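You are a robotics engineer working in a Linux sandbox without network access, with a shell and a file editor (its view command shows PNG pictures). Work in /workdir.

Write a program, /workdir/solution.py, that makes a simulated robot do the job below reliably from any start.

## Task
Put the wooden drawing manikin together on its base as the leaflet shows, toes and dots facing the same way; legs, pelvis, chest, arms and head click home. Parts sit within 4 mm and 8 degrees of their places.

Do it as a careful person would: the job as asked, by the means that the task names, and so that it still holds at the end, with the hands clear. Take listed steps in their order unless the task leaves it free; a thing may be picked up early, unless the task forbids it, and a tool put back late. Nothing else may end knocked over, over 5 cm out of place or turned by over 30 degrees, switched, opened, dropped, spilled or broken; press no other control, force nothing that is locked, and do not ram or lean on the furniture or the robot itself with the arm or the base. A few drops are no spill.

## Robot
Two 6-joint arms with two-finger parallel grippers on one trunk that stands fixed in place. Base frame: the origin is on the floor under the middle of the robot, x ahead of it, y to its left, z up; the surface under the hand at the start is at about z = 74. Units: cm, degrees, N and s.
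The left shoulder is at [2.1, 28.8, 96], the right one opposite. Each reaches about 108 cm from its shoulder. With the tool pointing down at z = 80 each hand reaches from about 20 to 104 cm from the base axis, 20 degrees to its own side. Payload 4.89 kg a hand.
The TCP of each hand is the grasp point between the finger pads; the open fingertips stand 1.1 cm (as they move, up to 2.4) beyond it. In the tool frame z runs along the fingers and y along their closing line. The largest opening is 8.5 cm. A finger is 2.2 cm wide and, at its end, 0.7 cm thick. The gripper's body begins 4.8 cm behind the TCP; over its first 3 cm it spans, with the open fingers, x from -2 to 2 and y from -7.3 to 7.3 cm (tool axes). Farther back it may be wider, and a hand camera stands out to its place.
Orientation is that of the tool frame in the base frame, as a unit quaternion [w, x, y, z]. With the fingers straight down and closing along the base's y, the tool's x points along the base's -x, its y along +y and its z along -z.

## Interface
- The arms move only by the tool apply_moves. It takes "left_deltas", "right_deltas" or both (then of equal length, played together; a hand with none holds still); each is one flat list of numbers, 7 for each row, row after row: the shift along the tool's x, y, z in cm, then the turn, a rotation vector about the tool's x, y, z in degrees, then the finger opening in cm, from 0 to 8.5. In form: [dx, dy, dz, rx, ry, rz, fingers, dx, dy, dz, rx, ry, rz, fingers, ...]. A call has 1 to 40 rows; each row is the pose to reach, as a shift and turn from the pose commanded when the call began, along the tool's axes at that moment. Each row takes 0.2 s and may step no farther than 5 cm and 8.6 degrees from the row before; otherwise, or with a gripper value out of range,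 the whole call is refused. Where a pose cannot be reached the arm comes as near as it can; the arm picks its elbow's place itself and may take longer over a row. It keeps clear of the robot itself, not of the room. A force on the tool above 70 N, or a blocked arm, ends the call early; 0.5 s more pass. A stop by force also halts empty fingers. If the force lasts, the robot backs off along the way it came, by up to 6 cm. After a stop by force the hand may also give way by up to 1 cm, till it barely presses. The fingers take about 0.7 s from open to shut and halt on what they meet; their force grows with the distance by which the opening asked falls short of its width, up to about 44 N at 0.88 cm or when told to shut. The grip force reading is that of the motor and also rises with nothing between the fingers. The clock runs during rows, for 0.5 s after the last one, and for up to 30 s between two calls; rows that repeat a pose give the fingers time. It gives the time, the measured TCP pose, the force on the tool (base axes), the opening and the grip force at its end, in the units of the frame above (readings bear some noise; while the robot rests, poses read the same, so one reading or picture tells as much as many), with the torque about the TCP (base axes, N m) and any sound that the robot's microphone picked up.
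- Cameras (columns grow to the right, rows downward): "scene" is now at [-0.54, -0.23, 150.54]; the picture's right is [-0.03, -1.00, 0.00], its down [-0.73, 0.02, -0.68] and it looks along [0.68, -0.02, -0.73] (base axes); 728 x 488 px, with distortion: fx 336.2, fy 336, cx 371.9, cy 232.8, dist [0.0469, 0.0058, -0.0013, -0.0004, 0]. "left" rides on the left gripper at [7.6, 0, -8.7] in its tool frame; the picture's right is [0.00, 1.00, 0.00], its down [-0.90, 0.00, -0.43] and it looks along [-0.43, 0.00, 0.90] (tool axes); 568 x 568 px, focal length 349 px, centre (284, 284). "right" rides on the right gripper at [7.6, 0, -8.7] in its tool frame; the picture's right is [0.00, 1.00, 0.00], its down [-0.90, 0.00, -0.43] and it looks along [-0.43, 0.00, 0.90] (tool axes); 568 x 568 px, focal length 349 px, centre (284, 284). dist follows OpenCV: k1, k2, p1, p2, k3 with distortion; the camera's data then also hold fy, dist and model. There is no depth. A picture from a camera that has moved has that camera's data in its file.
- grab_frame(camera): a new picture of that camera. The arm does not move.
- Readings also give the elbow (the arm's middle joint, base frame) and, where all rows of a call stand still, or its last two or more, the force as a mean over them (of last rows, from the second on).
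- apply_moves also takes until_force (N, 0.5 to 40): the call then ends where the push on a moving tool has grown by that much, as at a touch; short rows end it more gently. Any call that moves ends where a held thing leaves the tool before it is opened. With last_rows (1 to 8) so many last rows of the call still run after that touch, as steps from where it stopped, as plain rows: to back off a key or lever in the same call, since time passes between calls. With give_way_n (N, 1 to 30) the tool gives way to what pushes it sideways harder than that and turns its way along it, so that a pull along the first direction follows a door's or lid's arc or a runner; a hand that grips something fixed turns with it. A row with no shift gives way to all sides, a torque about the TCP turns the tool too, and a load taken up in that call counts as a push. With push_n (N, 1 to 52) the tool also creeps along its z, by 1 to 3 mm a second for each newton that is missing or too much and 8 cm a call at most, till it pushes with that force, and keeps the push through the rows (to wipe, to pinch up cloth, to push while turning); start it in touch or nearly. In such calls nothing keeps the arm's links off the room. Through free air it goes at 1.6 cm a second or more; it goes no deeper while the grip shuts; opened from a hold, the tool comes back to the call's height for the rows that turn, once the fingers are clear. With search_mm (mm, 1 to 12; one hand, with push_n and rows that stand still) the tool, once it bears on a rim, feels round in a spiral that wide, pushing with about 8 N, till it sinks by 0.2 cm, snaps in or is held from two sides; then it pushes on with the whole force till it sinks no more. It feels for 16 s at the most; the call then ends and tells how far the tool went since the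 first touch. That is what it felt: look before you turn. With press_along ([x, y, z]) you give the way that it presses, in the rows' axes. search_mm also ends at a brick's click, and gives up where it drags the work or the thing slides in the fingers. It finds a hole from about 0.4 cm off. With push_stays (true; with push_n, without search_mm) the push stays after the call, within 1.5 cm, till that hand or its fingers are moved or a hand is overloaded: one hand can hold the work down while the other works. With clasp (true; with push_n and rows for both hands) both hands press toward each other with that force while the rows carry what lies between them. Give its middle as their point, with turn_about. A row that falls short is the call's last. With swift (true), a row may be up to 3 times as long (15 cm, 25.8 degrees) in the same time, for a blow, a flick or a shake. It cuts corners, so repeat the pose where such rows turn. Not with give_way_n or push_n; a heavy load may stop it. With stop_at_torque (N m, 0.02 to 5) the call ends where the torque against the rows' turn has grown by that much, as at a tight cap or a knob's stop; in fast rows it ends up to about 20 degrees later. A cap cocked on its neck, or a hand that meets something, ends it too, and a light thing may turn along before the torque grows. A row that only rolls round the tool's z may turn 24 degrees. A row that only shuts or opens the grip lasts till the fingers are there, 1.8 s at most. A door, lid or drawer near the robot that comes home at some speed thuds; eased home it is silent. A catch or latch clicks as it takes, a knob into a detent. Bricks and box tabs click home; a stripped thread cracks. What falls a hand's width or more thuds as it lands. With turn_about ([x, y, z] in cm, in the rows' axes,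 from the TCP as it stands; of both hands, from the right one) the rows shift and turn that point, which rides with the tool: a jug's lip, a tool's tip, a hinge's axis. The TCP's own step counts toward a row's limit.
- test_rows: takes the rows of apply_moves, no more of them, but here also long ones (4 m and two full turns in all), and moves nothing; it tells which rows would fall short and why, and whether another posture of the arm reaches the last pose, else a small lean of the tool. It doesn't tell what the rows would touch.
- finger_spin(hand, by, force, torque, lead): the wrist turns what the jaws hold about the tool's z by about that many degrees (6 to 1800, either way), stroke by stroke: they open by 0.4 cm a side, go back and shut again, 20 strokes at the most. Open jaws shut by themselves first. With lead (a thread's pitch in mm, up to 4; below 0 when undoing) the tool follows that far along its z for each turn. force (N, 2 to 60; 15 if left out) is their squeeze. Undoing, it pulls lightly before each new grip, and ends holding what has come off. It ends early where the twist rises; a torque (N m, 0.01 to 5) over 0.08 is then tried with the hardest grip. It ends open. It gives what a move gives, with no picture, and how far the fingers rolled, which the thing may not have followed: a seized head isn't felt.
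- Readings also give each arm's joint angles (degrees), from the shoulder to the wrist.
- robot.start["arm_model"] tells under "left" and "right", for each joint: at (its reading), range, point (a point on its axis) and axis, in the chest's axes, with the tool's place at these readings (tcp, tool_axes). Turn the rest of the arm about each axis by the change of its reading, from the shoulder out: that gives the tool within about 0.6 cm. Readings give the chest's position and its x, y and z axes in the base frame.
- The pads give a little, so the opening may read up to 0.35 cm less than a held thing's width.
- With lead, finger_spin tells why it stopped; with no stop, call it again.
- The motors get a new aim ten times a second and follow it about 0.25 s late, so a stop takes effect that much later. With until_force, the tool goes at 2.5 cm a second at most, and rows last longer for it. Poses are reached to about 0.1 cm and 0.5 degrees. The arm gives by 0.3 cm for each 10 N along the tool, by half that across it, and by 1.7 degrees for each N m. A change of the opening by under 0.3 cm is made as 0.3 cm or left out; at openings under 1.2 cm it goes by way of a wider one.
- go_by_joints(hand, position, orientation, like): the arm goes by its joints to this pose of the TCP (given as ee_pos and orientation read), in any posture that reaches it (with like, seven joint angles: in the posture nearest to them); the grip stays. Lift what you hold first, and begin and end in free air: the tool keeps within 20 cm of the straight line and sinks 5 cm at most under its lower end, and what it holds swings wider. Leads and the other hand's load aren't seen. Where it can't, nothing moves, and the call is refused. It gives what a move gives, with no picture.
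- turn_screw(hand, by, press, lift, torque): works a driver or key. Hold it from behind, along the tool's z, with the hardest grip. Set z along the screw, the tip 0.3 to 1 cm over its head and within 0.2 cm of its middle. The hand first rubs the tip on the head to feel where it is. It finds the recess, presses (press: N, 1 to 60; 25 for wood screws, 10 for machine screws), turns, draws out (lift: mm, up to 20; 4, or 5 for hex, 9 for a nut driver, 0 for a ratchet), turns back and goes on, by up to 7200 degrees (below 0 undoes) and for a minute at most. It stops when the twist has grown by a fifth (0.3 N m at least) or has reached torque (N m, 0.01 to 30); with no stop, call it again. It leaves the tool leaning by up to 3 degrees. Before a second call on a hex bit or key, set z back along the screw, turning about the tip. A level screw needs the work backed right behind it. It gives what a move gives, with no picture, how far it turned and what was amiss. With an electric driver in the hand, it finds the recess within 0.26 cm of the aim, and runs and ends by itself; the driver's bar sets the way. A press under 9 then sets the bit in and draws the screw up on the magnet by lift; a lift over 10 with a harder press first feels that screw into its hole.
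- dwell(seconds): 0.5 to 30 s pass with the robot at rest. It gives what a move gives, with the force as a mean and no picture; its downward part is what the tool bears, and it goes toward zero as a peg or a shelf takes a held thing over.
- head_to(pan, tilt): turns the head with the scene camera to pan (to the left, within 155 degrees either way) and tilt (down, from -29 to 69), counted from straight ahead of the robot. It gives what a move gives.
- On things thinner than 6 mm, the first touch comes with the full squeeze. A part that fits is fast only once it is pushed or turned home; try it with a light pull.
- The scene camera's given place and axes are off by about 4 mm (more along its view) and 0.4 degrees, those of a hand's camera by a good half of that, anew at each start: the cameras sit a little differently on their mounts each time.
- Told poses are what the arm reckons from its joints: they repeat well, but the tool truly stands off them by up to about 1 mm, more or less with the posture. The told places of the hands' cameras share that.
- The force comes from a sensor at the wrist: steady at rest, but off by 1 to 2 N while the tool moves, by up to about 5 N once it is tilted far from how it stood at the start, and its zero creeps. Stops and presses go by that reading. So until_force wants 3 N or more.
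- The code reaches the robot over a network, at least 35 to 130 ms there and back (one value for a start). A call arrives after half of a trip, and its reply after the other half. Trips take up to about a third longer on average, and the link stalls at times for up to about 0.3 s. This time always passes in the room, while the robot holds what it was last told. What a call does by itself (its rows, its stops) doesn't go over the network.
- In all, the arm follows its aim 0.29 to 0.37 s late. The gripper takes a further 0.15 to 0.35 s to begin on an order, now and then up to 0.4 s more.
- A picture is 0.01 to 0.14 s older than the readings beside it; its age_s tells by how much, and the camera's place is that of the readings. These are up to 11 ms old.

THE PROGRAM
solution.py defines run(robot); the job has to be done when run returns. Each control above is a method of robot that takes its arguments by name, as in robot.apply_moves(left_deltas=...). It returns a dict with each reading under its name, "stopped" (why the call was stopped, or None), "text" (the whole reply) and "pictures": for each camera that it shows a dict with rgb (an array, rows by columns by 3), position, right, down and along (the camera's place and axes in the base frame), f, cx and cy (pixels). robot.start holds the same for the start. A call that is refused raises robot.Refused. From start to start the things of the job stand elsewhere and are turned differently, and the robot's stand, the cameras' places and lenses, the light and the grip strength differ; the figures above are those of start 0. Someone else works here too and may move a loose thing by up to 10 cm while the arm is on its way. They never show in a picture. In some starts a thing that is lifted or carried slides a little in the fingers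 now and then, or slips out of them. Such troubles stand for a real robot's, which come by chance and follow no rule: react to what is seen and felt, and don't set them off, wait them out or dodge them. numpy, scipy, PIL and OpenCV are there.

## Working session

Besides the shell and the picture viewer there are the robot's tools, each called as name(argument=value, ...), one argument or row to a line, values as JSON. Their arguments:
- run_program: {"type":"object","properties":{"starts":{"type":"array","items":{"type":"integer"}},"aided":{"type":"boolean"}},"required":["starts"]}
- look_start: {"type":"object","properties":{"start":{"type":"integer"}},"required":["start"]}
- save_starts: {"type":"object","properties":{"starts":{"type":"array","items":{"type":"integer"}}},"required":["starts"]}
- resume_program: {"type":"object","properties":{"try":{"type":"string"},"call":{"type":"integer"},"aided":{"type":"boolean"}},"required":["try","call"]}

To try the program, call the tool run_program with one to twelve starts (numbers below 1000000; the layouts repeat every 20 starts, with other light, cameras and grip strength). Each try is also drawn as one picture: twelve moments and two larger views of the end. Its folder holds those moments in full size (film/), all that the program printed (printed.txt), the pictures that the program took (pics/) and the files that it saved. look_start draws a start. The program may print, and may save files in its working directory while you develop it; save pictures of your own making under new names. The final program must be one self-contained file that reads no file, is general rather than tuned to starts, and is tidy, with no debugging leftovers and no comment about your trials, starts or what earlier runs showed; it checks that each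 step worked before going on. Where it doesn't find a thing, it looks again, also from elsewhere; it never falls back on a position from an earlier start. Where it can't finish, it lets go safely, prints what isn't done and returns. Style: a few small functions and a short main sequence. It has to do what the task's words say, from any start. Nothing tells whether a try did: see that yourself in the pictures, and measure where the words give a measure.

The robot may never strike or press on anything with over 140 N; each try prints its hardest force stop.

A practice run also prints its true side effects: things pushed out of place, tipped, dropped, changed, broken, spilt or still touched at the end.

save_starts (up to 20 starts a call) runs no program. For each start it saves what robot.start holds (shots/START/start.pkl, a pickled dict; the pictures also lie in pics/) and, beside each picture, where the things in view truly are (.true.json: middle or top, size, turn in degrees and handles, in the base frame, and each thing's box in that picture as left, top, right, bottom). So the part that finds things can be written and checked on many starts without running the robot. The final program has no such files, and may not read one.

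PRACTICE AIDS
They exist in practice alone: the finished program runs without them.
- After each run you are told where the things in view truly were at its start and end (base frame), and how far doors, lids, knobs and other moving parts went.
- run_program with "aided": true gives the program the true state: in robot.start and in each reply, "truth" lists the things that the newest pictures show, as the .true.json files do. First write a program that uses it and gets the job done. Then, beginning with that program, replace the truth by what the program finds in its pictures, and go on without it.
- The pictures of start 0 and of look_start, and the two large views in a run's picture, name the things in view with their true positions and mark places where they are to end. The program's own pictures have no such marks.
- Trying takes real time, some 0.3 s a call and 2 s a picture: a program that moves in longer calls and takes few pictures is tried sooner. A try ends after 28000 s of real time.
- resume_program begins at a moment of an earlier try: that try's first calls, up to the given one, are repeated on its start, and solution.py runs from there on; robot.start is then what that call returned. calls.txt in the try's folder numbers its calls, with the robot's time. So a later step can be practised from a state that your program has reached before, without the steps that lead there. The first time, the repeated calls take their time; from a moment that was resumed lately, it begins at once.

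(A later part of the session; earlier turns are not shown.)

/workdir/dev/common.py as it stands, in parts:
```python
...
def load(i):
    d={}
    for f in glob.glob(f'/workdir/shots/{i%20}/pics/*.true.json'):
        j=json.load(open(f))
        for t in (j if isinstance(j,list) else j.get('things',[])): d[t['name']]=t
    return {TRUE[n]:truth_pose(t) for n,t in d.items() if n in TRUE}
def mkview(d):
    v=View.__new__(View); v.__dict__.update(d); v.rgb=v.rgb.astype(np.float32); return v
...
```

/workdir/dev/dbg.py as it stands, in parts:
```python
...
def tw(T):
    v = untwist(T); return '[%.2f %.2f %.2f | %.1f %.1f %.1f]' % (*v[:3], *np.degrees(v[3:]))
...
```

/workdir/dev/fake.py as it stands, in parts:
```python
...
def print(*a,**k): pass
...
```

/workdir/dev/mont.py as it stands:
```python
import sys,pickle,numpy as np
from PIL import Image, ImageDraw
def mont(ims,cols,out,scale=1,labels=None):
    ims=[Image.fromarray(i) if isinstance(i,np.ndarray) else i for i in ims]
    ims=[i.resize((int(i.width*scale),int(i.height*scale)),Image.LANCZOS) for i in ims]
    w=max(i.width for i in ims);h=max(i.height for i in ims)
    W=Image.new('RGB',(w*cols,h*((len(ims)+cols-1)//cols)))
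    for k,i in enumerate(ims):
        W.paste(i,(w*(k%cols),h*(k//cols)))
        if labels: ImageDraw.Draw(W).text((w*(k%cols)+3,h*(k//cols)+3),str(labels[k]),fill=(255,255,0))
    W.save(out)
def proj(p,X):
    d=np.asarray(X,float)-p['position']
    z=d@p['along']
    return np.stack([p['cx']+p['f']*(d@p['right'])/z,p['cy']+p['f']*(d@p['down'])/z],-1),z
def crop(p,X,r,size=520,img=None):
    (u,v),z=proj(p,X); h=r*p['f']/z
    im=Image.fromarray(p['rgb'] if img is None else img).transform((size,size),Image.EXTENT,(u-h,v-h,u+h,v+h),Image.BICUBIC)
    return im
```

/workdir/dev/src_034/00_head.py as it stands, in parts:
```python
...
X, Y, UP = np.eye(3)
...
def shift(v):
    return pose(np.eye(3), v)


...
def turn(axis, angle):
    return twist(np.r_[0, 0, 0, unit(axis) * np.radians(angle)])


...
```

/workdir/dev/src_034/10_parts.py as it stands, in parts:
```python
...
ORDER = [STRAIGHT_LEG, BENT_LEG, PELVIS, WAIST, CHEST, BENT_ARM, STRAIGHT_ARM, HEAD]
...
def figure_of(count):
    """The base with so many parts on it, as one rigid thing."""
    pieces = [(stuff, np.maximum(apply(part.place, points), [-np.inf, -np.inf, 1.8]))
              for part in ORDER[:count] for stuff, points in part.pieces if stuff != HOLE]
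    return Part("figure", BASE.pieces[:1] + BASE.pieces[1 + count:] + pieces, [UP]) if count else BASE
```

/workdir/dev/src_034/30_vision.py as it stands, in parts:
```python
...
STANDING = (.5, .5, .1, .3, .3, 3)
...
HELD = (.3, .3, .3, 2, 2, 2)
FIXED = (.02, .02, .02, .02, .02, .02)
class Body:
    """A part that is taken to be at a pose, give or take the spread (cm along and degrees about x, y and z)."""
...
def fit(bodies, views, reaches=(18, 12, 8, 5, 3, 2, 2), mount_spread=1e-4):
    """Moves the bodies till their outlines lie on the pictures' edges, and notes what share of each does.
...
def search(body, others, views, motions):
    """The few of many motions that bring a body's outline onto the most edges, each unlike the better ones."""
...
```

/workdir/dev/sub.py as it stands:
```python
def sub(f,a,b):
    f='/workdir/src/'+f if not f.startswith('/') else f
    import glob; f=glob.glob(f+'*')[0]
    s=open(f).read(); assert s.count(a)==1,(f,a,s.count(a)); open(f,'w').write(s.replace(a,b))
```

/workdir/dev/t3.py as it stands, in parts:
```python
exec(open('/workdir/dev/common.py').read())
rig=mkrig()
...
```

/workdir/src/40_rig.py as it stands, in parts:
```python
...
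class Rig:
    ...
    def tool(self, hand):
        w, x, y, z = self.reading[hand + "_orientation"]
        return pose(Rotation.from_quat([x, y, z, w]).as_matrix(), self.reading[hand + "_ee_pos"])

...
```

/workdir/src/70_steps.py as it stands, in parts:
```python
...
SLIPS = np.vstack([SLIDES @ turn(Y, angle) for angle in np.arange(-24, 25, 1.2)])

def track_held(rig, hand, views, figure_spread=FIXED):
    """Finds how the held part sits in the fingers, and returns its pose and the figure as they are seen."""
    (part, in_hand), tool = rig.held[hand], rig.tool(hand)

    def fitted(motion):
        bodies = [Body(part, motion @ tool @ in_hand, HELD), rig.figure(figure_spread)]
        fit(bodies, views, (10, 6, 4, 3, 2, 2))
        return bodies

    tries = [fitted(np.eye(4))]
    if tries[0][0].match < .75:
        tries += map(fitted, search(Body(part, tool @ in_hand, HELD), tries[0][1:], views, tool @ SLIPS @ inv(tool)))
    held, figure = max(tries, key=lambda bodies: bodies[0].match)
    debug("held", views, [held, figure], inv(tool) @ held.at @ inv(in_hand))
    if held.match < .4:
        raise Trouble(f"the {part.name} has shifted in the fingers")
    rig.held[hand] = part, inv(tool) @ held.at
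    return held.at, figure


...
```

run_program(
  starts=[60,85],
  aided=true,
)

```text
start 60: the program ran to its end; ended at 926 s after 360 calls; force stops 0; side effects: none; picture: runs/037_start60/film.png
truly, at the start (base frame, cm): manikin base middle [63.1, -8.2, 74.9], turned -161.0 degrees; waist ball middle [90.1, 18.0, 74.9], turned -12.0 degrees; straight leg middle [59.8, -27.9, 75.1], turned -92.0 degrees; bent leg middle [63.8, 14.6, 75.1], turned -106.0 degrees; pelvis block middle [76.9, -19.1, 75.1], turned -11.0 degrees; chest block middle [85.5, 3.0, 75.7], turned -131.0 degrees; straight arm middle [78.1, 15.9, 74.7], turned -107.0 degrees; bent arm middle [69.8, -34.8, 74.6], turned -110.0 degrees; manikin head middle [84.0, -32.1, 75.4], turned -139.0 degrees
truly, at the end (base frame, cm): manikin base middle [73.0, 2.9, 74.9], turned -23.0 degrees; waist ball middle [90.1, 18.0, 74.9], turned -12.0 degrees; straight leg middle [74.6, 3.0, 83.2], turned -22.0 degrees; bent leg middle [64.1, -17.6, 75.1], turned -87.0 degrees; pelvis block middle [76.9, -19.1, 75.1], turned -11.0 degrees; chest block middle [85.5, 3.0, 75.7], turned -131.0 degrees; straight arm middle [78.1, 15.9, 74.7], turned -107.0 degrees; bent arm middle [69.8, -34.8, 74.6], turned -110.0 degrees; manikin head middle [84.0, -32.1, 75.4], turned -139.0 degrees; crayon box middle [68.0, 58.5, 74.8], turned 7.0 degrees; red mailer right inner wall middle [68.7, 67.6, 74.1], turned to 0.0 degrees (shut 90.0, open 0.0); red mailer right front ear middle [61.0, 74.3, 74.1], turned to -0.0 degrees (shut 90.0, open 0.0); red mailer right wall top middle [68.7, 70.5, 74.1], turned to -0.0 degrees (shut 90.0, open 0.0); nib box middle [79.0, 58.0, 74.8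], turned -100.0 degrees; red mailer right outer wall middle [68.7, 73.5, 74.1], turned to -0.0 degrees (shut 90.0, open 0.0)
truly, parts that move: red mailer right inner wall turns from 90 (shut) to 0 (open) degrees: 0 at the start, 0 to 0 on the way, 0 at the end; red mailer right front ear turns from 90 (shut) to 0 (open) degrees: -0 at the start, -0 to -0 on the way, -0 at the end; red mailer right wall top turns from 90 (shut) to 0 (open) degrees: -0 at the start, -0 to -0 on the way, -0 at the end; red mailer right outer wall turns from 90 (shut) to 0 (open) degrees: -0 at the start, -0 to -0 on the way, -0 at the end; red mailer right back ear turns from 90 (shut) to 0 (open) degrees: 0 at the start, 0 to 0 on the way, 0 at the end; red mailer right lid wing turns from 90 (shut) to 0 (open) degrees: 0 at the start, 0 to 0 on the way, 0 at the end
Trouble: the straight leg is not in its place
Trouble: the base is not where it was
Trouble: the bent leg is no longer in the fingers
Trouble: the straight leg is not in its place
Trouble: the base is not where it was
Not done: the straight leg is not on; the bent leg is not on; the pelvis is not on; the waist ball is not on; the chest is not on; the bent arm is not on; the straight arm is not on; the head is not on

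start 85: the program ran to its end; ended at 976 s after 376 calls; force stops 0; side effects: none; picture: runs/037_start85/film.png
truly, at the start (base frame, cm): manikin base middle [70.4, -1.5, 74.9], turned 162.0 degrees; waist ball middle [89.0, -18.6, 74.9], turned -89.0 degrees; straight leg middle [59.4, -24.5, 75.1], turned -89.0 degrees; bent leg middle [66.2, 24.2, 75.1], turned -88.0 degrees; pelvis block middle [79.3, -16.0, 75.1], turned 147.0 degrees; chest block middle [87.4, 16.6, 75.7], turned 127.0 degrees; straight arm middle [85.6, 25.8, 74.7], turned -88.0 degrees; bent arm middle [67.3, -22.2, 74.6], turned -88.0 degrees; manikin head middle [86.3, -3.2, 75.4], turned -158.0 degrees
truly, at the end (base frame, cm): manikin base middle [73.0, 3.0, 74.9], turned -23.0 degrees; waist ball middle [89.0, -18.6, 74.9], turned -89.0 degrees; straight leg middle [74.0, 3.2, 83.2], turned -22.0 degrees; bent leg middle [66.2, 24.3, 75.1], turned -89.0 degrees; pelvis block middle [79.3, -16.0, 75.1], turned 147.0 degrees; chest block middle [87.4, 16.6, 75.7], turned 127.0 degrees; straight arm middle [85.6, 25.8, 74.7], turned -88.0 degrees; bent arm middle [67.3, -22.2, 74.6], turned -88.0 degrees; manikin head middle [86.3, -3.2, 75.4], turned -158.0 degrees; crayon box middle [68.0, 63.5, 74.8], turned 7.0 degrees; red mailer right inner wall middle [68.7, 72.6, 74.1], turned to 0.0 degrees (shut 90.0, open 0.0); nib box middle [79.0, 63.0, 74.8], turned -100.0 degrees; red mailer right front ear middle [61.1, 79.3, 74.1], turned to -0.0 degrees (shut 90.0, open 0.0); red mailer right wall top middle [68.7, 75.5, 74.1], turned to -0.0 degrees (shut 90.0, open 0.0)
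truly, parts that move: red mailer right inner wall turns from 90 (shut) to 0 (open) degrees: 0 at the start, 0 to 0 on the way, 0 at the end; red mailer right front ear turns from 90 (shut) to 0 (open) degrees: -0 at the start, -0 to -0 on the way, -0 at the end; red mailer right wall top turns from 90 (shut) to 0 (open) degrees: -0 at the start, -0 to -0 on the way, -0 at the end; red mailer right outer wall turns from 90 (shut) to 0 (open) degrees: -0 at the start, -0 to -0 on the way, -0 at the end; red mailer right back ear turns from 90 (shut) to 0 (open) degrees: 0 at the start, 0 to 0 on the way, 0 at the end; red mailer right lid wing turns from 90 (shut) to 0 (open) degrees: 0 at the start, 0 to 0 on the way, 0 at the end
Trouble: the straight leg is not in its place
Trouble: the base is not where it was
Trouble: the straight leg is not in its place
Trouble: the base is not where it was
Trouble: the straight leg is not where it was
Not done: the straight leg is not on; the bent leg is not on; the pelvis is not on; the waist ball is not on; the chest is not on; the bent arm is not on; the straight arm is not on; the head is not on
```

```bash
cd /workdir && cut -c1-190 runs/037_start85/log.txt | sed -n 8,70p; cat dev/ms.py
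```

```text
5 examine straight leg m=0.97 d=[-0.01 0.01 0.03 | -0.1 0.5 0.0] 0.97 0.97 0.97 0.97 0.97 0.92 0.97 0.85 
6 before grip straight leg m=0.86 d=[-0.02 -0.10 -0.03 | 0.1 -0.0 0.0] 
gripped t 152.9 [ 60.49 -28.95  76.59] F [1.4, -1.2, 1.6] T [-0.03, 0.16, 0.16] w 2.09 g 31.6 stop  {}
7 held straight leg m=0.80 d=[0.01 0.04 -0.05 | 0.3 -0.6 -0.3] 1.00 [-0.03 -0.03 0.07 | -0.6 0.3 -0.2]
8 held straight leg m=0.73 d=[-0.22 0.15 0.00 | -1.0 -2.1 0.4] 0.95 [-0.09 0.06 0.03 | -0.1 0.1 -0.3]
   off [1.56 0.07 0.90 | -0.2 0.3 0.1]
9 held straight leg m=0.73 d=[-0.07 -0.01 -0.03 | -0.1 -0.5 -0.4] 0.93 [0.10 -0.03 -0.03 | 0.2 -0.5 0.3]
   off [0.05 -0.06 -0.02 | 0.0 -0.6 -0.3]
touch h=0.10 t 177.7 [73.39  4.01 87.62] F [0.5, 1.5, -0.7] T [-0.2, -0.11, -0.08] w 2.09 g 32.0 stop stopped in row 13  {}
10 left straight leg m=0.22 d=[-0.27 0.23 0.21 | -0.6 -2.2 5.4] 0.92 
   sits [-0.12 0.20 0.22 | 0.5 -2.2 5.5] [73.03 3.11 74.08 | -0.0 -0.0 -22.9]
Trouble: the straight leg is not in its place
11 survey bent leg m=0.00 d=[-0.00 -0.00 -0.00 | -0.0 -0.0 0.0] 0.00 0.00 0.00 0.00 0.00 0.00 0.00 
12 survey bent leg m=0.00 d=[-0.00 -0.00 -0.00 | -0.0 -0.0 0.0] 0.00 0.00 0.00 0.00 0.00 0.00 0.00 
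13 survey bent leg m=0.00 d=[-0.00 -0.00 -0.00 | -0.0 -0.0 0.0] 0.00 0.00 0.00 0.00 0.00 0.00 0.00 
14 calibrate base m=0.43 d=[-0.29 -0.06 -0.40 | 0.0 -0.0 -0.0] [0.25 -0.43 0.20 | -0.0 -0.1 -0.2]
Trouble: the base is not where it was
15 survey pelvis m=0.00 d=[-0.00 0.00 -0.00 | -0.0 0.0 0.0] 0.00 0.00 0.00 0.00 0.00 0.00 0.00 0.00 
16 examine straight leg m=0.70 d=[-0.16 0.29 0.15 | 6.4 -1.0 0.3] 0.93 0.71 0.92 0.55 0.95 
17 before grip straight leg m=0.87 d=[-0.03 0.04 0.03 | 0.3 -1.0 0.1] 
gripped t 440.5 [65.38 12.64 77.16] F [0.8, -0.7, 0.4] T [0.16, 0.14, 0.0] w 2.12 g 32.2 stop  {}
18 held straight leg m=0.73 d=[0.02 -0.01 0.10 | 0.3 0.2 -0.0] 0.67 [-0.02 0.02 -0.12 | 0.1 0.4 0.0]
19 base base m=1.00 d=[-0.00 0.08 0.00 | -0.0 0.0 -0.3] 
base gripped t 468.9 [74.62 -1.32 77.25] F [1.3, -1.8, 0.8] T [0.2, 0.2, -0.01] w 4.09 g 18.9 stop  {}
20 base base m=1.00 d=[0.01 0.01 0.00 | -0.0 0.0 -0.5] 
21 calibrate base m=0.94 d=[0.00 -0.07 0.04 | 0.0 0.0 -0.0] [0.02 -0.02 0.03 | 0.0 -0.0 0.0]
22 calibrate base m=0.94 d=[-0.02 0.05 0.07 | -0.0 0.0 0.2] [0.01 0.04 -0.02 | 0.0 -0.0 0.0]
===== straight leg robot time 520.9 cpu 138
23 examine straight leg m=0.99 d=[-0.10 0.00 0.11 | -1.2 -0.5 0.2] 0.99 0.99 0.99 0.99 0.99 
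24 before grip straight leg m=0.78 d=[0.03 -0.02 0.01 | 0.0 0.4 -0.4] 
gripped t 555.4 [ 72.4  -10.58  76.6 ] F [1.0, -1.4, 0.0] T [0.17, 0.15, -0.03] w 1.73 g 31.4 stop  {}
25 held straight leg m=0.76 d=[0.04 0.02 -0.05 | 0.3 0.4 -0.6] 0.98 [0.04 -0.02 0.05 | 0.4 -0.2 0.6]
26 held straight leg m=0.73 d=[0.09 0.28 0.02 | -3.3 1.2 -0.2] 1.00 [0.05 0.02 0.13 | -0.2 -0.1 0.3]
27 held straight leg m=0.98 d=[-0.02 0.10 0.03 | -0.3 1.3 0.3] 1.00 [0.02 0.11 -0.05 | 0.2 0.8 -1.1]
took t 583.0 [69.3  16.62 93.36] F [1.6, -0.8, 1.6] T [-0.02, 0.18, 0.1] w 2.09 g 32.6 stop  {}
28 held straight leg m=0.78 d=[-0.01 -0.05 -0.05 | -0.1 -0.3 -0.2] 0.00 [0.08 0.01 0.01 | 0.3 -0.0 -0.0]
29 held straight leg m=0.72 d=[0.00 -0.01 -0.02 | -0.1 -0.3 0.4] 0.94 [0.03 -0.03 0.00 | -0.3 -0.3 -0.3]
   off [1.58 -0.00 0.92 | -0.2 -0.4 0.0]
30 held straight leg m=0.69 d=[0.01 -0.00 -0.01 | 0.0 -0.2 -0.2] 0.94 [0.01 -0.00 0.00 | 0.1 -0.2 0.2]
   off [0.16 -0.05 -0.05 | -0.2 -0.6 -0.1]
31 held straight leg m=0.72 d=[-0.41 0.15 -0.09 | -1.7 -4.1 -0.1] 0.94 [-0.05 -0.01 0.04 | 0.0 0.3 -0.0]
   off [0.00 0.04 0.03 | 0.1 0.4 -0.1]
touch h=0.07 t 619.1 [73.22  3.99 87.65] F [1.0, 0.9, 0.1] T [-0.15, -0.04, -0.06] w 2.09 g 31.9 stop stopped in row 13  {}
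32 left straight leg m=0.19 d=[0.02 0.13 0.11 | -0.5 -1.5 -2.6] 0.91 
   sits [0.26 0.14 0.11 | 0.2 -1.6 -2.5] [72.97 3.02 74.09 | 0.1 -0.1 -22.4]
Trouble: the straight leg is not in its place
33 survey bent leg m=0.00 d=[-0.00 0.00 0.00 | -0.0 -0.0 0.0] 0.00 0.00 0.00 0.00 0.00 0.00 0.00 
34 survey bent leg m=0.00 d=[-0.00 0.00 0.00 | -0.0 -0.0 -0.0] 0.00 0.00 0.00 0.00 0.00 0.00 0.00 
35 survey bent leg m=0.00 d=[-0.00 0.00 0.00 | -0.0 0.0 -0.0] 0.00 0.00 0.00 0.00 0.00 0.00 0.00 
36 base base m=0.42 d=[0.03 -0.25 0.00 | 0.0 0.0 5.3] 
Trouble: the base is not where it was
37 survey bent leg m=0.00 d=[-0.00 -0.00 -0.00 | -0.0 0.0 -0.0] 0.00 0.00 0.00 0.00 0.00 0.00 0.00 
38 survey bent leg m=0.00 d=[-0.00 -0.00 -0.00 | -0.0 0.0 -0.0] 0.00 0.00 0.00 0.00 0.00 0.00 0.00 
39 survey bent leg m=0.00 d=[0.00 -0.00 0.00 | 0.0 -0.0 -0.0] 0.00 0.00 0.00 0.00 0.00 0.00 0.00 0.00 
40 examine straight leg m=0.06 d=[0.09 0.26 -0.55 | -1.6 -1.6 30.2] 0.04 0.02 
Trouble: the straight leg is not where it was
Not done: the straight leg is not on; the bent leg is not on; the pelvis is not on; the waist ball is not on; the chest is not on; the bent arm is not on; the straight arm is not on; the hea
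import sys,glob
sys.path.insert(0,'/workdir/dev')
from PIL import Image
d=glob.glob('/workdir/runs/'+sys.argv[1]+'*')[0]; ims=[]
for a in sys.argv[2:]:
    for n in (range(int(a.split('-')[0]),int(a.split('-')[1])+1) if '-' in a else [int(a)]):
        im=Image.open(f'{d}/d{n:03d}.jpg'); h=im.height
        ims+=[(n,im.crop((k*h,0,k*h+h,h))) for k in range(im.width//h)]
from mont import mont
c=min(len(ims),4 if len(ims)>6 else 3)
mont([i for _,i in ims],c,'/workdir/pics/m.png',.75 if c==4 else 1,[n for n,_ in ims])
```

```bash
cd /workdir && grep -n -A2 'sits\|left straight' runs/037_start60/log.txt | cut -c1-190
```

```text
17:10 left straight leg m=0.26 d=[-0.25 0.38 0.19 | -1.4 -2.1 4.2] 0.83 
18:   sits [-0.08 0.25 0.19 | -0.5 -2.4 4.3] [72.98 3.08 74.03 | 0.0 -0.1 -22.6]
19-Trouble: the straight leg is not in its place
20-11 survey bent arm m=0.00 d=[0.00 0.00 0.00 | 0.0 0.0 0.0] 0.00 0.00 0.00 0.00 0.00 0.00 0.00 
--
49:31 left straight leg m=0.22 d=[-0.19 0.40 0.17 | -1.9 -1.8 3.9] 0.83 
50:   sits [-0.06 0.19 0.18 | -0.9 -2.3 3.9] [72.92 2.88 74.06 | -0.0 -0.1 -22.7]
51-Trouble: the straight leg is not in its place
52-32 survey bent arm m=0.00 d=[0.00 -0.00 -0.00 | -0.0 -0.0 0.0] 0.00 0.00 0.00 0.00 0.00 0.00 0.00 
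```

```bash
cd /workdir && python3 dev/ms.py 037_start85 9 10 14 32 36
```

```text
(no output)
```

View /workdir/pics/m.png

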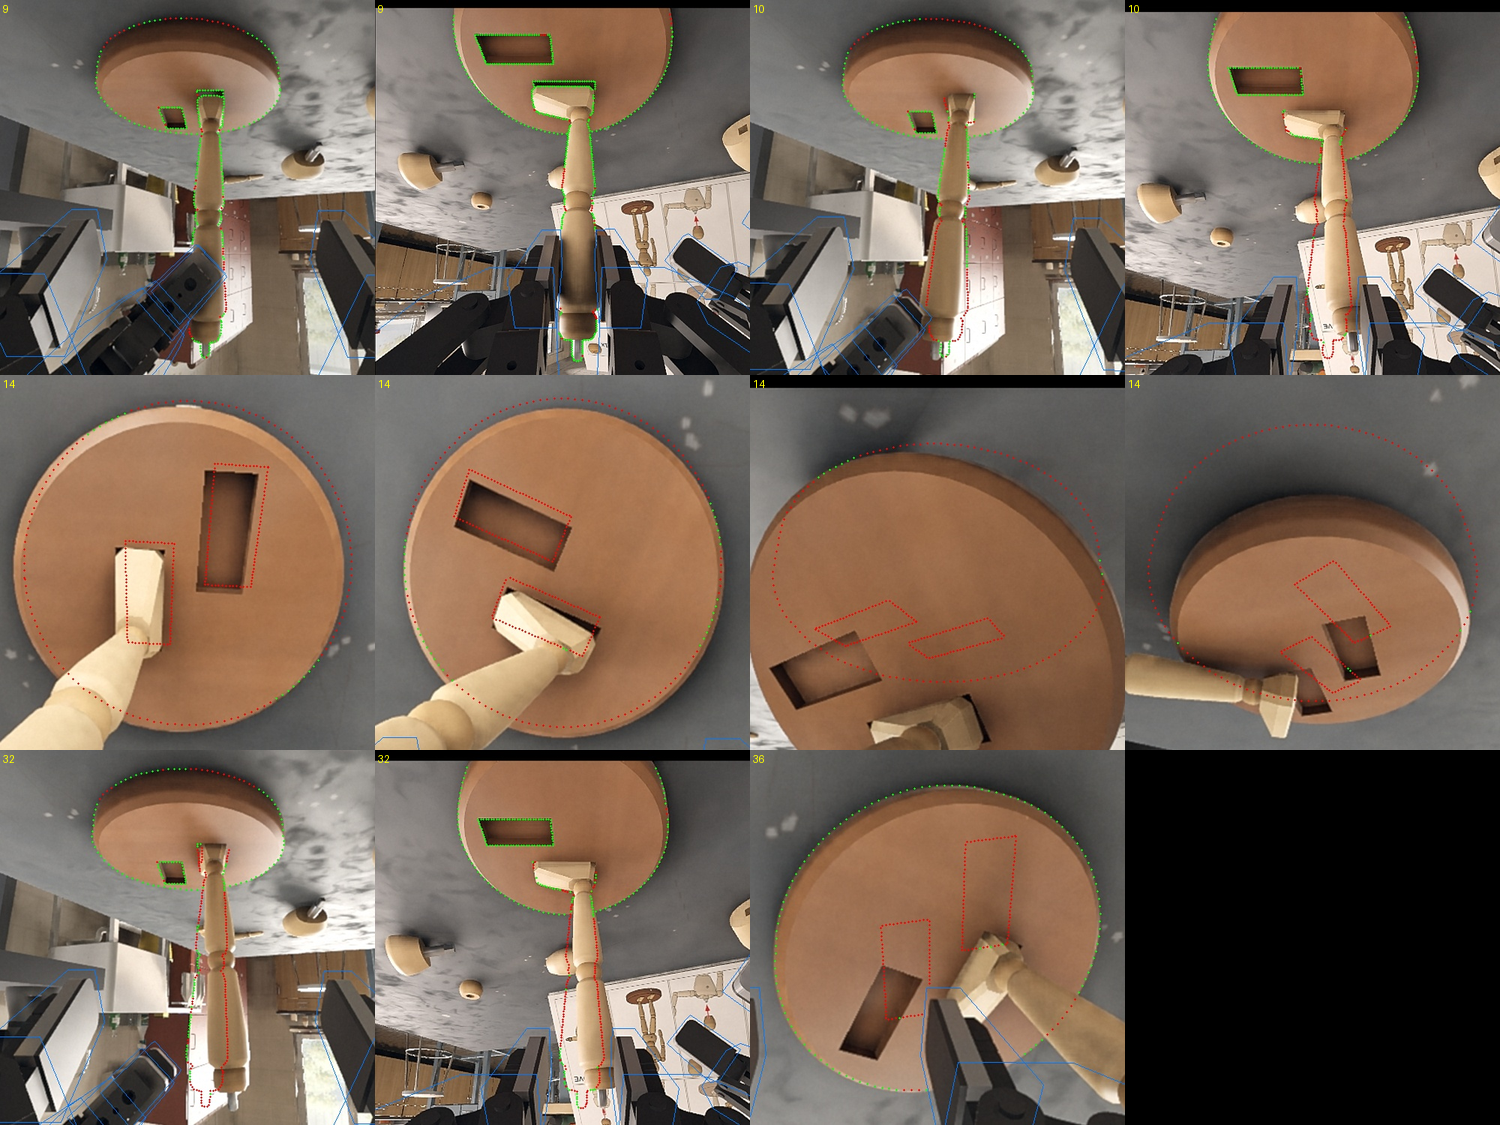

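```bash
cd /workdir && cat dev/common.py && python3 - <<'EOF'
exec(open('dev/sub.py').read())
sub('70','''def track_held(rig, hand, views, figure_spread=FIXED):
    """Finds how the held part sits in the fingers, and returns its pose and the figure as they are seen."""
    (part, in_hand), tool = rig.held[hand], rig.tool(hand)

    def fitted(motion):
        bodies = [Body(part, motion @ tool @ in_hand, HELD), rig.figure(figure_spread)]
        fit(bodies, views, (10, 6, 4, 3, 2, 2))
        return bodies

    tries = [fitted(np.eye(4))]
    if tries[0][0].match < .75:
        tries += map(fitted, search(Body(part, tool @ in_hand, HELD), tries[0][1:], views, tool @ SLIPS @ inv(tool)))
    held, figure = max(tries, key=lambda bodies: bodies[0].match)
''','''def track_held(rig, hand, views, figure_spread=FIXED):
    """Finds how the held part sits in the fingers, and returns its pose and the figure as they are seen."""
    (part, in_hand), tool = rig.held[hand], rig.tool(hand)
    held, figure = locate(part, tool @ in_hand, rig.figure(figure_spread), views, tool @ SLIPS @ inv(tool))
''')
open('src/30_vision.py','a').write('''

def locate(part, at, figure, views, motions):
    """Bodies for a part and the figure, fitted to the views; if the part isn't at this pose, the motions are tried."""
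    def fitted(motion):
        bodies = [Body(part, motion @ at, HELD), copy(figure)]
        fit(bodies, views, (10, 6, 4, 3, 2, 2))
        return bodies

    tries = [fitted(np.eye(4))]
    if tries[0][0].match < .75:
        tries += map(fitted, search(Body(part, at, HELD), tries[0][1:], views, motions))
    return max(tries, key=lambda bodies: bodies[0].match)
''')
EOF
cat > dev/t15.py <<'EOF'
exec(open('/workdir/dev/common.py').read())
import glob,re
LEANS = np.array([shift(z * UP) @ turn(X, a) @ turn(Y, b) for z, a, b in product((.15, .5, .9), range(-15, 16), range(-15, 16))])
P={p.name:p for p in ORDER}
for d in sorted(sum([glob.glob('/workdir/runs/'+a+'*') for a in sys.argv[1:]],[])):
    L=open(d+'/log.txt').read().split('\n')
    for i,l in enumerate(L):
        m=re.match(r'(\d+) left (.*) m=(\S+)',l)
        if not m: continue
        r=pickle.load(open(f'{d}/d{int(m[1]):03d}.pkl','rb')); views=[mkview(v) for v in r['views']]
        part=P[m[2]]; home=r['bodies'][0][1]; base=r['bodies'][1][1]; joint=home@part.joint
        b,f=locate(part,home,Body(figure_of(ORDER.index(part)),base,STANDING),views,joint@LEANS@inv(joint))
        builtins.print(d[-11:],m[1],m[2].ljust(12),'old',m[3],'new %.2f'%b.match,tw(inv(f.at@part.place@part.joint)@b.at@part.joint),'snap' if 'snap' in L[i-1]+L[i-2] else '    ','ABSENT' if 'not in its' in L[i+2] else '',flush=True)
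EOF
timeout 550 python3 dev/t15.py 037 034 028 025_start47 > /tmp/t15.txt 2>&1; grep -v snap /tmp/t15.txt; grep snap /tmp/t15.txt | sort -k7 | awk '{print $0}' | python3 -c "
import sys,re
L=[(float(re.search(r'new (\S+)',l)[1]),l.strip()) for l in sys.stdin]
print(len(L)); [print(l) for _,l in sorted(L)[:8]]"
```

```text
import glob,sys,json
sys.path.insert(0,'/workdir/dev')
for f in sorted(glob.glob('/workdir/src/*.py'))+['/workdir/dev/dbg.py']: exec(compile(open(f).read(),f,'exec'))
from mont import mont
def load(i):
    d={}
    for f in glob.glob(f'/workdir/shots/{i%20}/pics/*.true.json'):
        j=json.load(open(f))
        for t in (j if isinstance(j,list) else j.get('things',[])): d[t['name']]=t
    return {TRUE[n]:truth_pose(t) for n,t in d.items() if n in TRUE}
def mkview(d):
    v=View.__new__(View); v.__dict__.update(d); v.rgb=v.rgb.astype(np.float32); return v
def mkrig(i=5):
    class R: start=pickle.load(open(f'/workdir/shots/{i%20}/start.pkl','rb'))
    return Rig(R)
SURVEYS={int(f.split('start')[1].split('/')[0]):f for f in sorted(glob.glob('/workdir/runs/011_*/survey.pkl'))}
from PIL import Image
PARTS={p.name:p for p in TRUE.values()}
def rec(r,n):
    d=pickle.load(open(glob.glob(f'/workdir/runs/{r}/d{int(n):03d}.pkl')[0],'rb'))
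    P=dict(PARTS,figure=figure_of(d['done'][0]) if d.get('done') else BASE)
    return [mkview(v) for v in d['views']],[(P[n],g,at) for n,g,at in d['bodies']]
def show(ims,c=3,s=1,labels=None): mont([Image.fromarray(np.asarray(i).astype(np.uint8)) for i in ims],c,'/workdir/pics/m.png',s,labels)
def state(run,tag,reading=None):
    s=pickle.load(open(f'/workdir/runs/{run}/ck_{tag}.pkl','rb')); rig=mkrig(5); rig.reading=reading or s.get('reading',rig.reading)
    rig.loose={PARTS[n]:v for n,v in s['loose'].items()}; rig.base,rig.done,rig.leaflet,rig.work_area=s['base'],s['done'],s['leaflets'],Delaunay(s['work']); return rig
Traceback (most recent call last):
  File "/workdir/dev/t15.py", line 13, in <module>
NameError: name 'builtins' is not defined. Did you forget to import 'builtins'?Traceback (most recent call last):
  File "<string>", line 3, in <module>
    L=[(float(re.search(r'new (\S+)',l)[1]),l.strip()) for l in sys.stdin]
        ~~~~~^^^^^^^^^^^^^^^^^^^^^^^^^^^^^^
ValueError: could not convert string to float: "%.2f'%b.match,tw(inv(f.at@part.place@part.joint)@b.at@part.joint),'snap'"
```

```bash
cd /workdir && sed -i 's/builtins.print/print/' dev/t15.py && timeout 560 python3 dev/t15.py 037 034 028 025_start47 > /tmp/t15.txt 2>&1; grep -v snap /tmp/t15.txt; grep snap /tmp/t15.txt | python3 -c "
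import sys,re
L=[(float(re.search(r'new (\S+)',l)[1]),l.strip()) for l in sys.stdin]
print(len(L)); [print(l) for _,l in sorted(L)[:8]]"
```

```text
025_start47 44 waist ball   old 0.96 new 0.96 [0.02 -0.05 0.01 | 0.1 -0.0 -0.2]      
025_start47 62 straight arm old 0.08 new 0.13 [0.29 0.31 0.07 | 0.0 -10.3 -0.1]      ABSENT
028_start40 18 bent leg     old 0.06 new 0.15 [-0.03 -0.25 0.96 | -8.3 13.4 0.1]      ABSENT
028_start40 48 waist ball   old 1.00 new 1.00 [0.10 0.05 -0.00 | 0.2 -0.3 0.1]      
028_start40 52 chest        old 0.11 new 0.13 [-0.13 0.06 0.96 | -10.3 -12.5 1.8]      ABSENT
028_start40 77 straight arm old 0.09 new 0.12 [0.08 0.17 0.93 | 8.9 0.0 1.2]      ABSENT
028_start42 24 bent leg     old 0.05 new 0.15 [0.71 0.35 0.04 | 11.6 3.7 1.3]      ABSENT
028_start42 44 pelvis       old 0.14 new 0.22 [-0.22 0.10 0.96 | 7.6 1.7 -4.4]      ABSENT
028_start42 55 waist ball   old 0.68 new 0.73 [0.00 -0.07 0.02 | -4.1 1.0 -0.7]      
028_start43 19 bent leg     old 0.17 new 0.17 [0.43 -0.38 0.42 | 8.9 1.5 0.5]      ABSENT
028_start43 42 pelvis       old 0.14 new 0.17 [0.02 0.44 0.21 | 4.6 -7.4 0.1]      ABSENT
028_start65 13 straight leg old 0.14 new 0.18 [-0.10 -0.23 0.52 | -11.3 -8.8 0.9]      ABSENT
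028_start65 32 bent leg     old 0.06 new 0.17 [-0.16 0.94 0.36 | 11.1 -9.5 -0.8]      ABSENT
028_start65 62 waist ball   old 0.97 new 0.97 [-0.10 0.05 -0.02 | -0.1 -0.0 0.3]      
028_start65 66 chest        old 0.16 new 0.17 [-0.09 -0.30 0.99 | 0.2 10.0 1.0]      ABSENT
028_start68 17 bent leg     old 0.03 new 0.12 [0.14 -0.17 1.00 | 11.0 13.7 -0.2]      ABSENT
028_start68 37 pelvis       old 0.12 new 0.14 [-0.02 -0.19 0.97 | -6.5 -5.2 1.4]      ABSENT
028_start68 51 waist ball   old 0.09 new 0.10 [0.05 -0.20 0.74 | -6.3 15.4 -1.0]      ABSENT
028_start68 64 waist ball   old 0.82 new 0.82 [-0.04 0.02 -0.01 | 0.5 0.0 0.2]      
028_start68 68 chest        old 0.09 new 0.16 [-0.19 -0.00 0.25 | 16.3 11.4 2.9]      ABSENT
028_start69 17 bent leg     old 0.07 new 0.12 [-0.32 0.35 -0.02 | -11.3 -8.0 3.5]      ABSENT
028_start69 37 pelvis       old 0.13 new 0.18 [0.10 0.11 0.60 | -14.7 -6.0 1.2]      ABSENT
028_start69 58 waist ball   old 1.00 new 1.00 [0.02 0.08 0.02 | 0.4 0.1 0.5]      
028_start69 62 chest        old 0.16 new 0.16 [0.07 0.42 1.05 | -7.6 -3.0 0.8]      ABSENT
034_start81 22 bent leg     old 0.04 new 0.12 [-0.31 0.33 0.09 | 12.4 -2.5 -1.9]      ABSENT
034_start81 56 waist ball   old 0.94 new 0.94 [-0.03 0.01 -0.00 | -0.1 0.2 0.3]      
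034_start83 50 waist ball   old 0.92 new 0.92 [-0.05 -0.06 -0.02 | -0.4 0.1 0.5]      
034_start83 54 chest        old 0.09 new 0.18 [0.21 0.38 -0.04 | -11.1 5.1 2.0]      ABSENT
034_start84 17 bent leg     old 0.07 new 0.11 [-0.00 0.30 -0.07 | 11.1 -7.2 1.0]      ABSENT
034_start84 37 pelvis       old 0.12 new 0.12 [-0.03 0.15 0.18 | -11.7 0.0 -0.4]      ABSENT
034_start84 67 waist ball   old 0.12 new 0.19 [0.24 0.25 0.58 | 4.4 13.2 -0.2]      ABSENT
034_start84 74 waist ball   old 0.96 new 0.96 [-0.06 -0.02 -0.00 | -0.1 -0.3 0.4]      
034_start84 82 chest        old 0.66 new 0.81 [0.01 0.01 0.15 | 0.5 -0.8 -2.0]      
034_start84 92 straight arm old 0.07 new 0.20 [-0.38 0.58 0.29 | 9.4 7.4 1.7]      ABSENT
034_start86 17 bent leg     old 0.07 new 0.13 [-0.11 0.04 0.02 | -1.4 11.8 0.4]      ABSENT
034_start86 44 pelvis       old 0.15 new 0.22 [0.04 0.21 0.92 | -11.9 5.1 1.1]      ABSENT
034_start86 61 waist ball   old 0.97 new 0.97 [0.05 -0.00 -0.02 | 0.6 0.3 -0.5]      
034_start86 65 chest        old 0.12 new 0.12 [0.31 -0.05 0.29 | 0.0 -3.1 -1.0]      ABSENT
034_start87 19 bent leg     old 0.04 new 0.08 [0.30 0.03 0.16 | -9.1 12.3 -1.2]      ABSENT
034_start87 42 pelvis       old 0.14 new 0.19 [0.20 0.09 0.25 | -14.6 1.6 0.2]      ABSENT
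034_start87 56 waist ball   old 0.18 new 0.26 [-0.09 0.05 0.21 | -0.4 -0.4 -0.1]      ABSENT
034_start87 63 waist ball   old 0.88 new 0.88 [-0.04 0.02 0.05 | -0.9 0.1 0.1]      
034_start87 67 chest        old 0.17 new 0.19 [0.11 -0.28 0.69 | 6.8 1.8 3.6]      ABSENT
034_start89 17 bent leg     old 0.09 new 0.08 [-0.17 -0.43 0.91 | 4.8 15.4 1.9]      ABSENT
034_start89 51 waist ball   old 0.97 new 0.97 [0.01 0.07 0.02 | 0.0 0.3 -0.2]      
034_start89 55 chest        old 0.14 new 0.18 [0.31 -0.47 0.95 | 1.8 8.0 -5.6]      ABSENT
037_start60 10 straight leg old 0.26 new 0.81 [0.09 -0.07 0.08 | -4.5 -4.4 -0.9]      ABSENT
037_start60 31 straight leg old 0.22 new 0.77 [0.08 -0.07 0.08 | -4.4 -4.4 -1.2]      ABSENT
037_start85 10 straight leg old 0.22 new 0.72 [0.05 -0.05 0.08 | -4.6 -4.2 -0.2]      ABSENT
037_start85 32 straight leg old 0.19 new 0.72 [-0.04 -0.06 0.09 | -4.5 4.8 0.0]      ABSENT
65
034_start86 10 straight leg old 0.66 new 0.66 [-0.00 -0.06 -0.02 | -0.3 0.1 -0.7] snap
034_start84 10 straight leg old 0.65 new 0.67 [0.01 -0.04 -0.00 | -0.0 -0.4 -0.3] snap
028_start42 51 pelvis       old 0.71 new 0.70 [-0.07 -0.05 -0.00 | -0.1 -0.1 0.4] snap
028_start68 10 straight leg old 0.71 new 0.71 [0.02 -0.02 -0.01 | -0.1 -0.1 -0.6] snap
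028_start42 17 straight leg old 0.69 new 0.72 [0.04 -0.02 -0.03 | -0.1 -0.0 -0.7] snap
034_start81 15 straight leg old 0.74 new 0.74 [0.03 -0.04 -0.01 | -0.0 0.0 -0.9] snap
034_start84 63 pelvis       old 0.74 new 0.74 [-0.05 0.00 0.03 | -0.4 0.8 2.1] snap
028_start69 85 bent arm     old 0.76 new 0.75 [0.00 0.07 0.05 | -0.3 1.6 -1.1] snap
```

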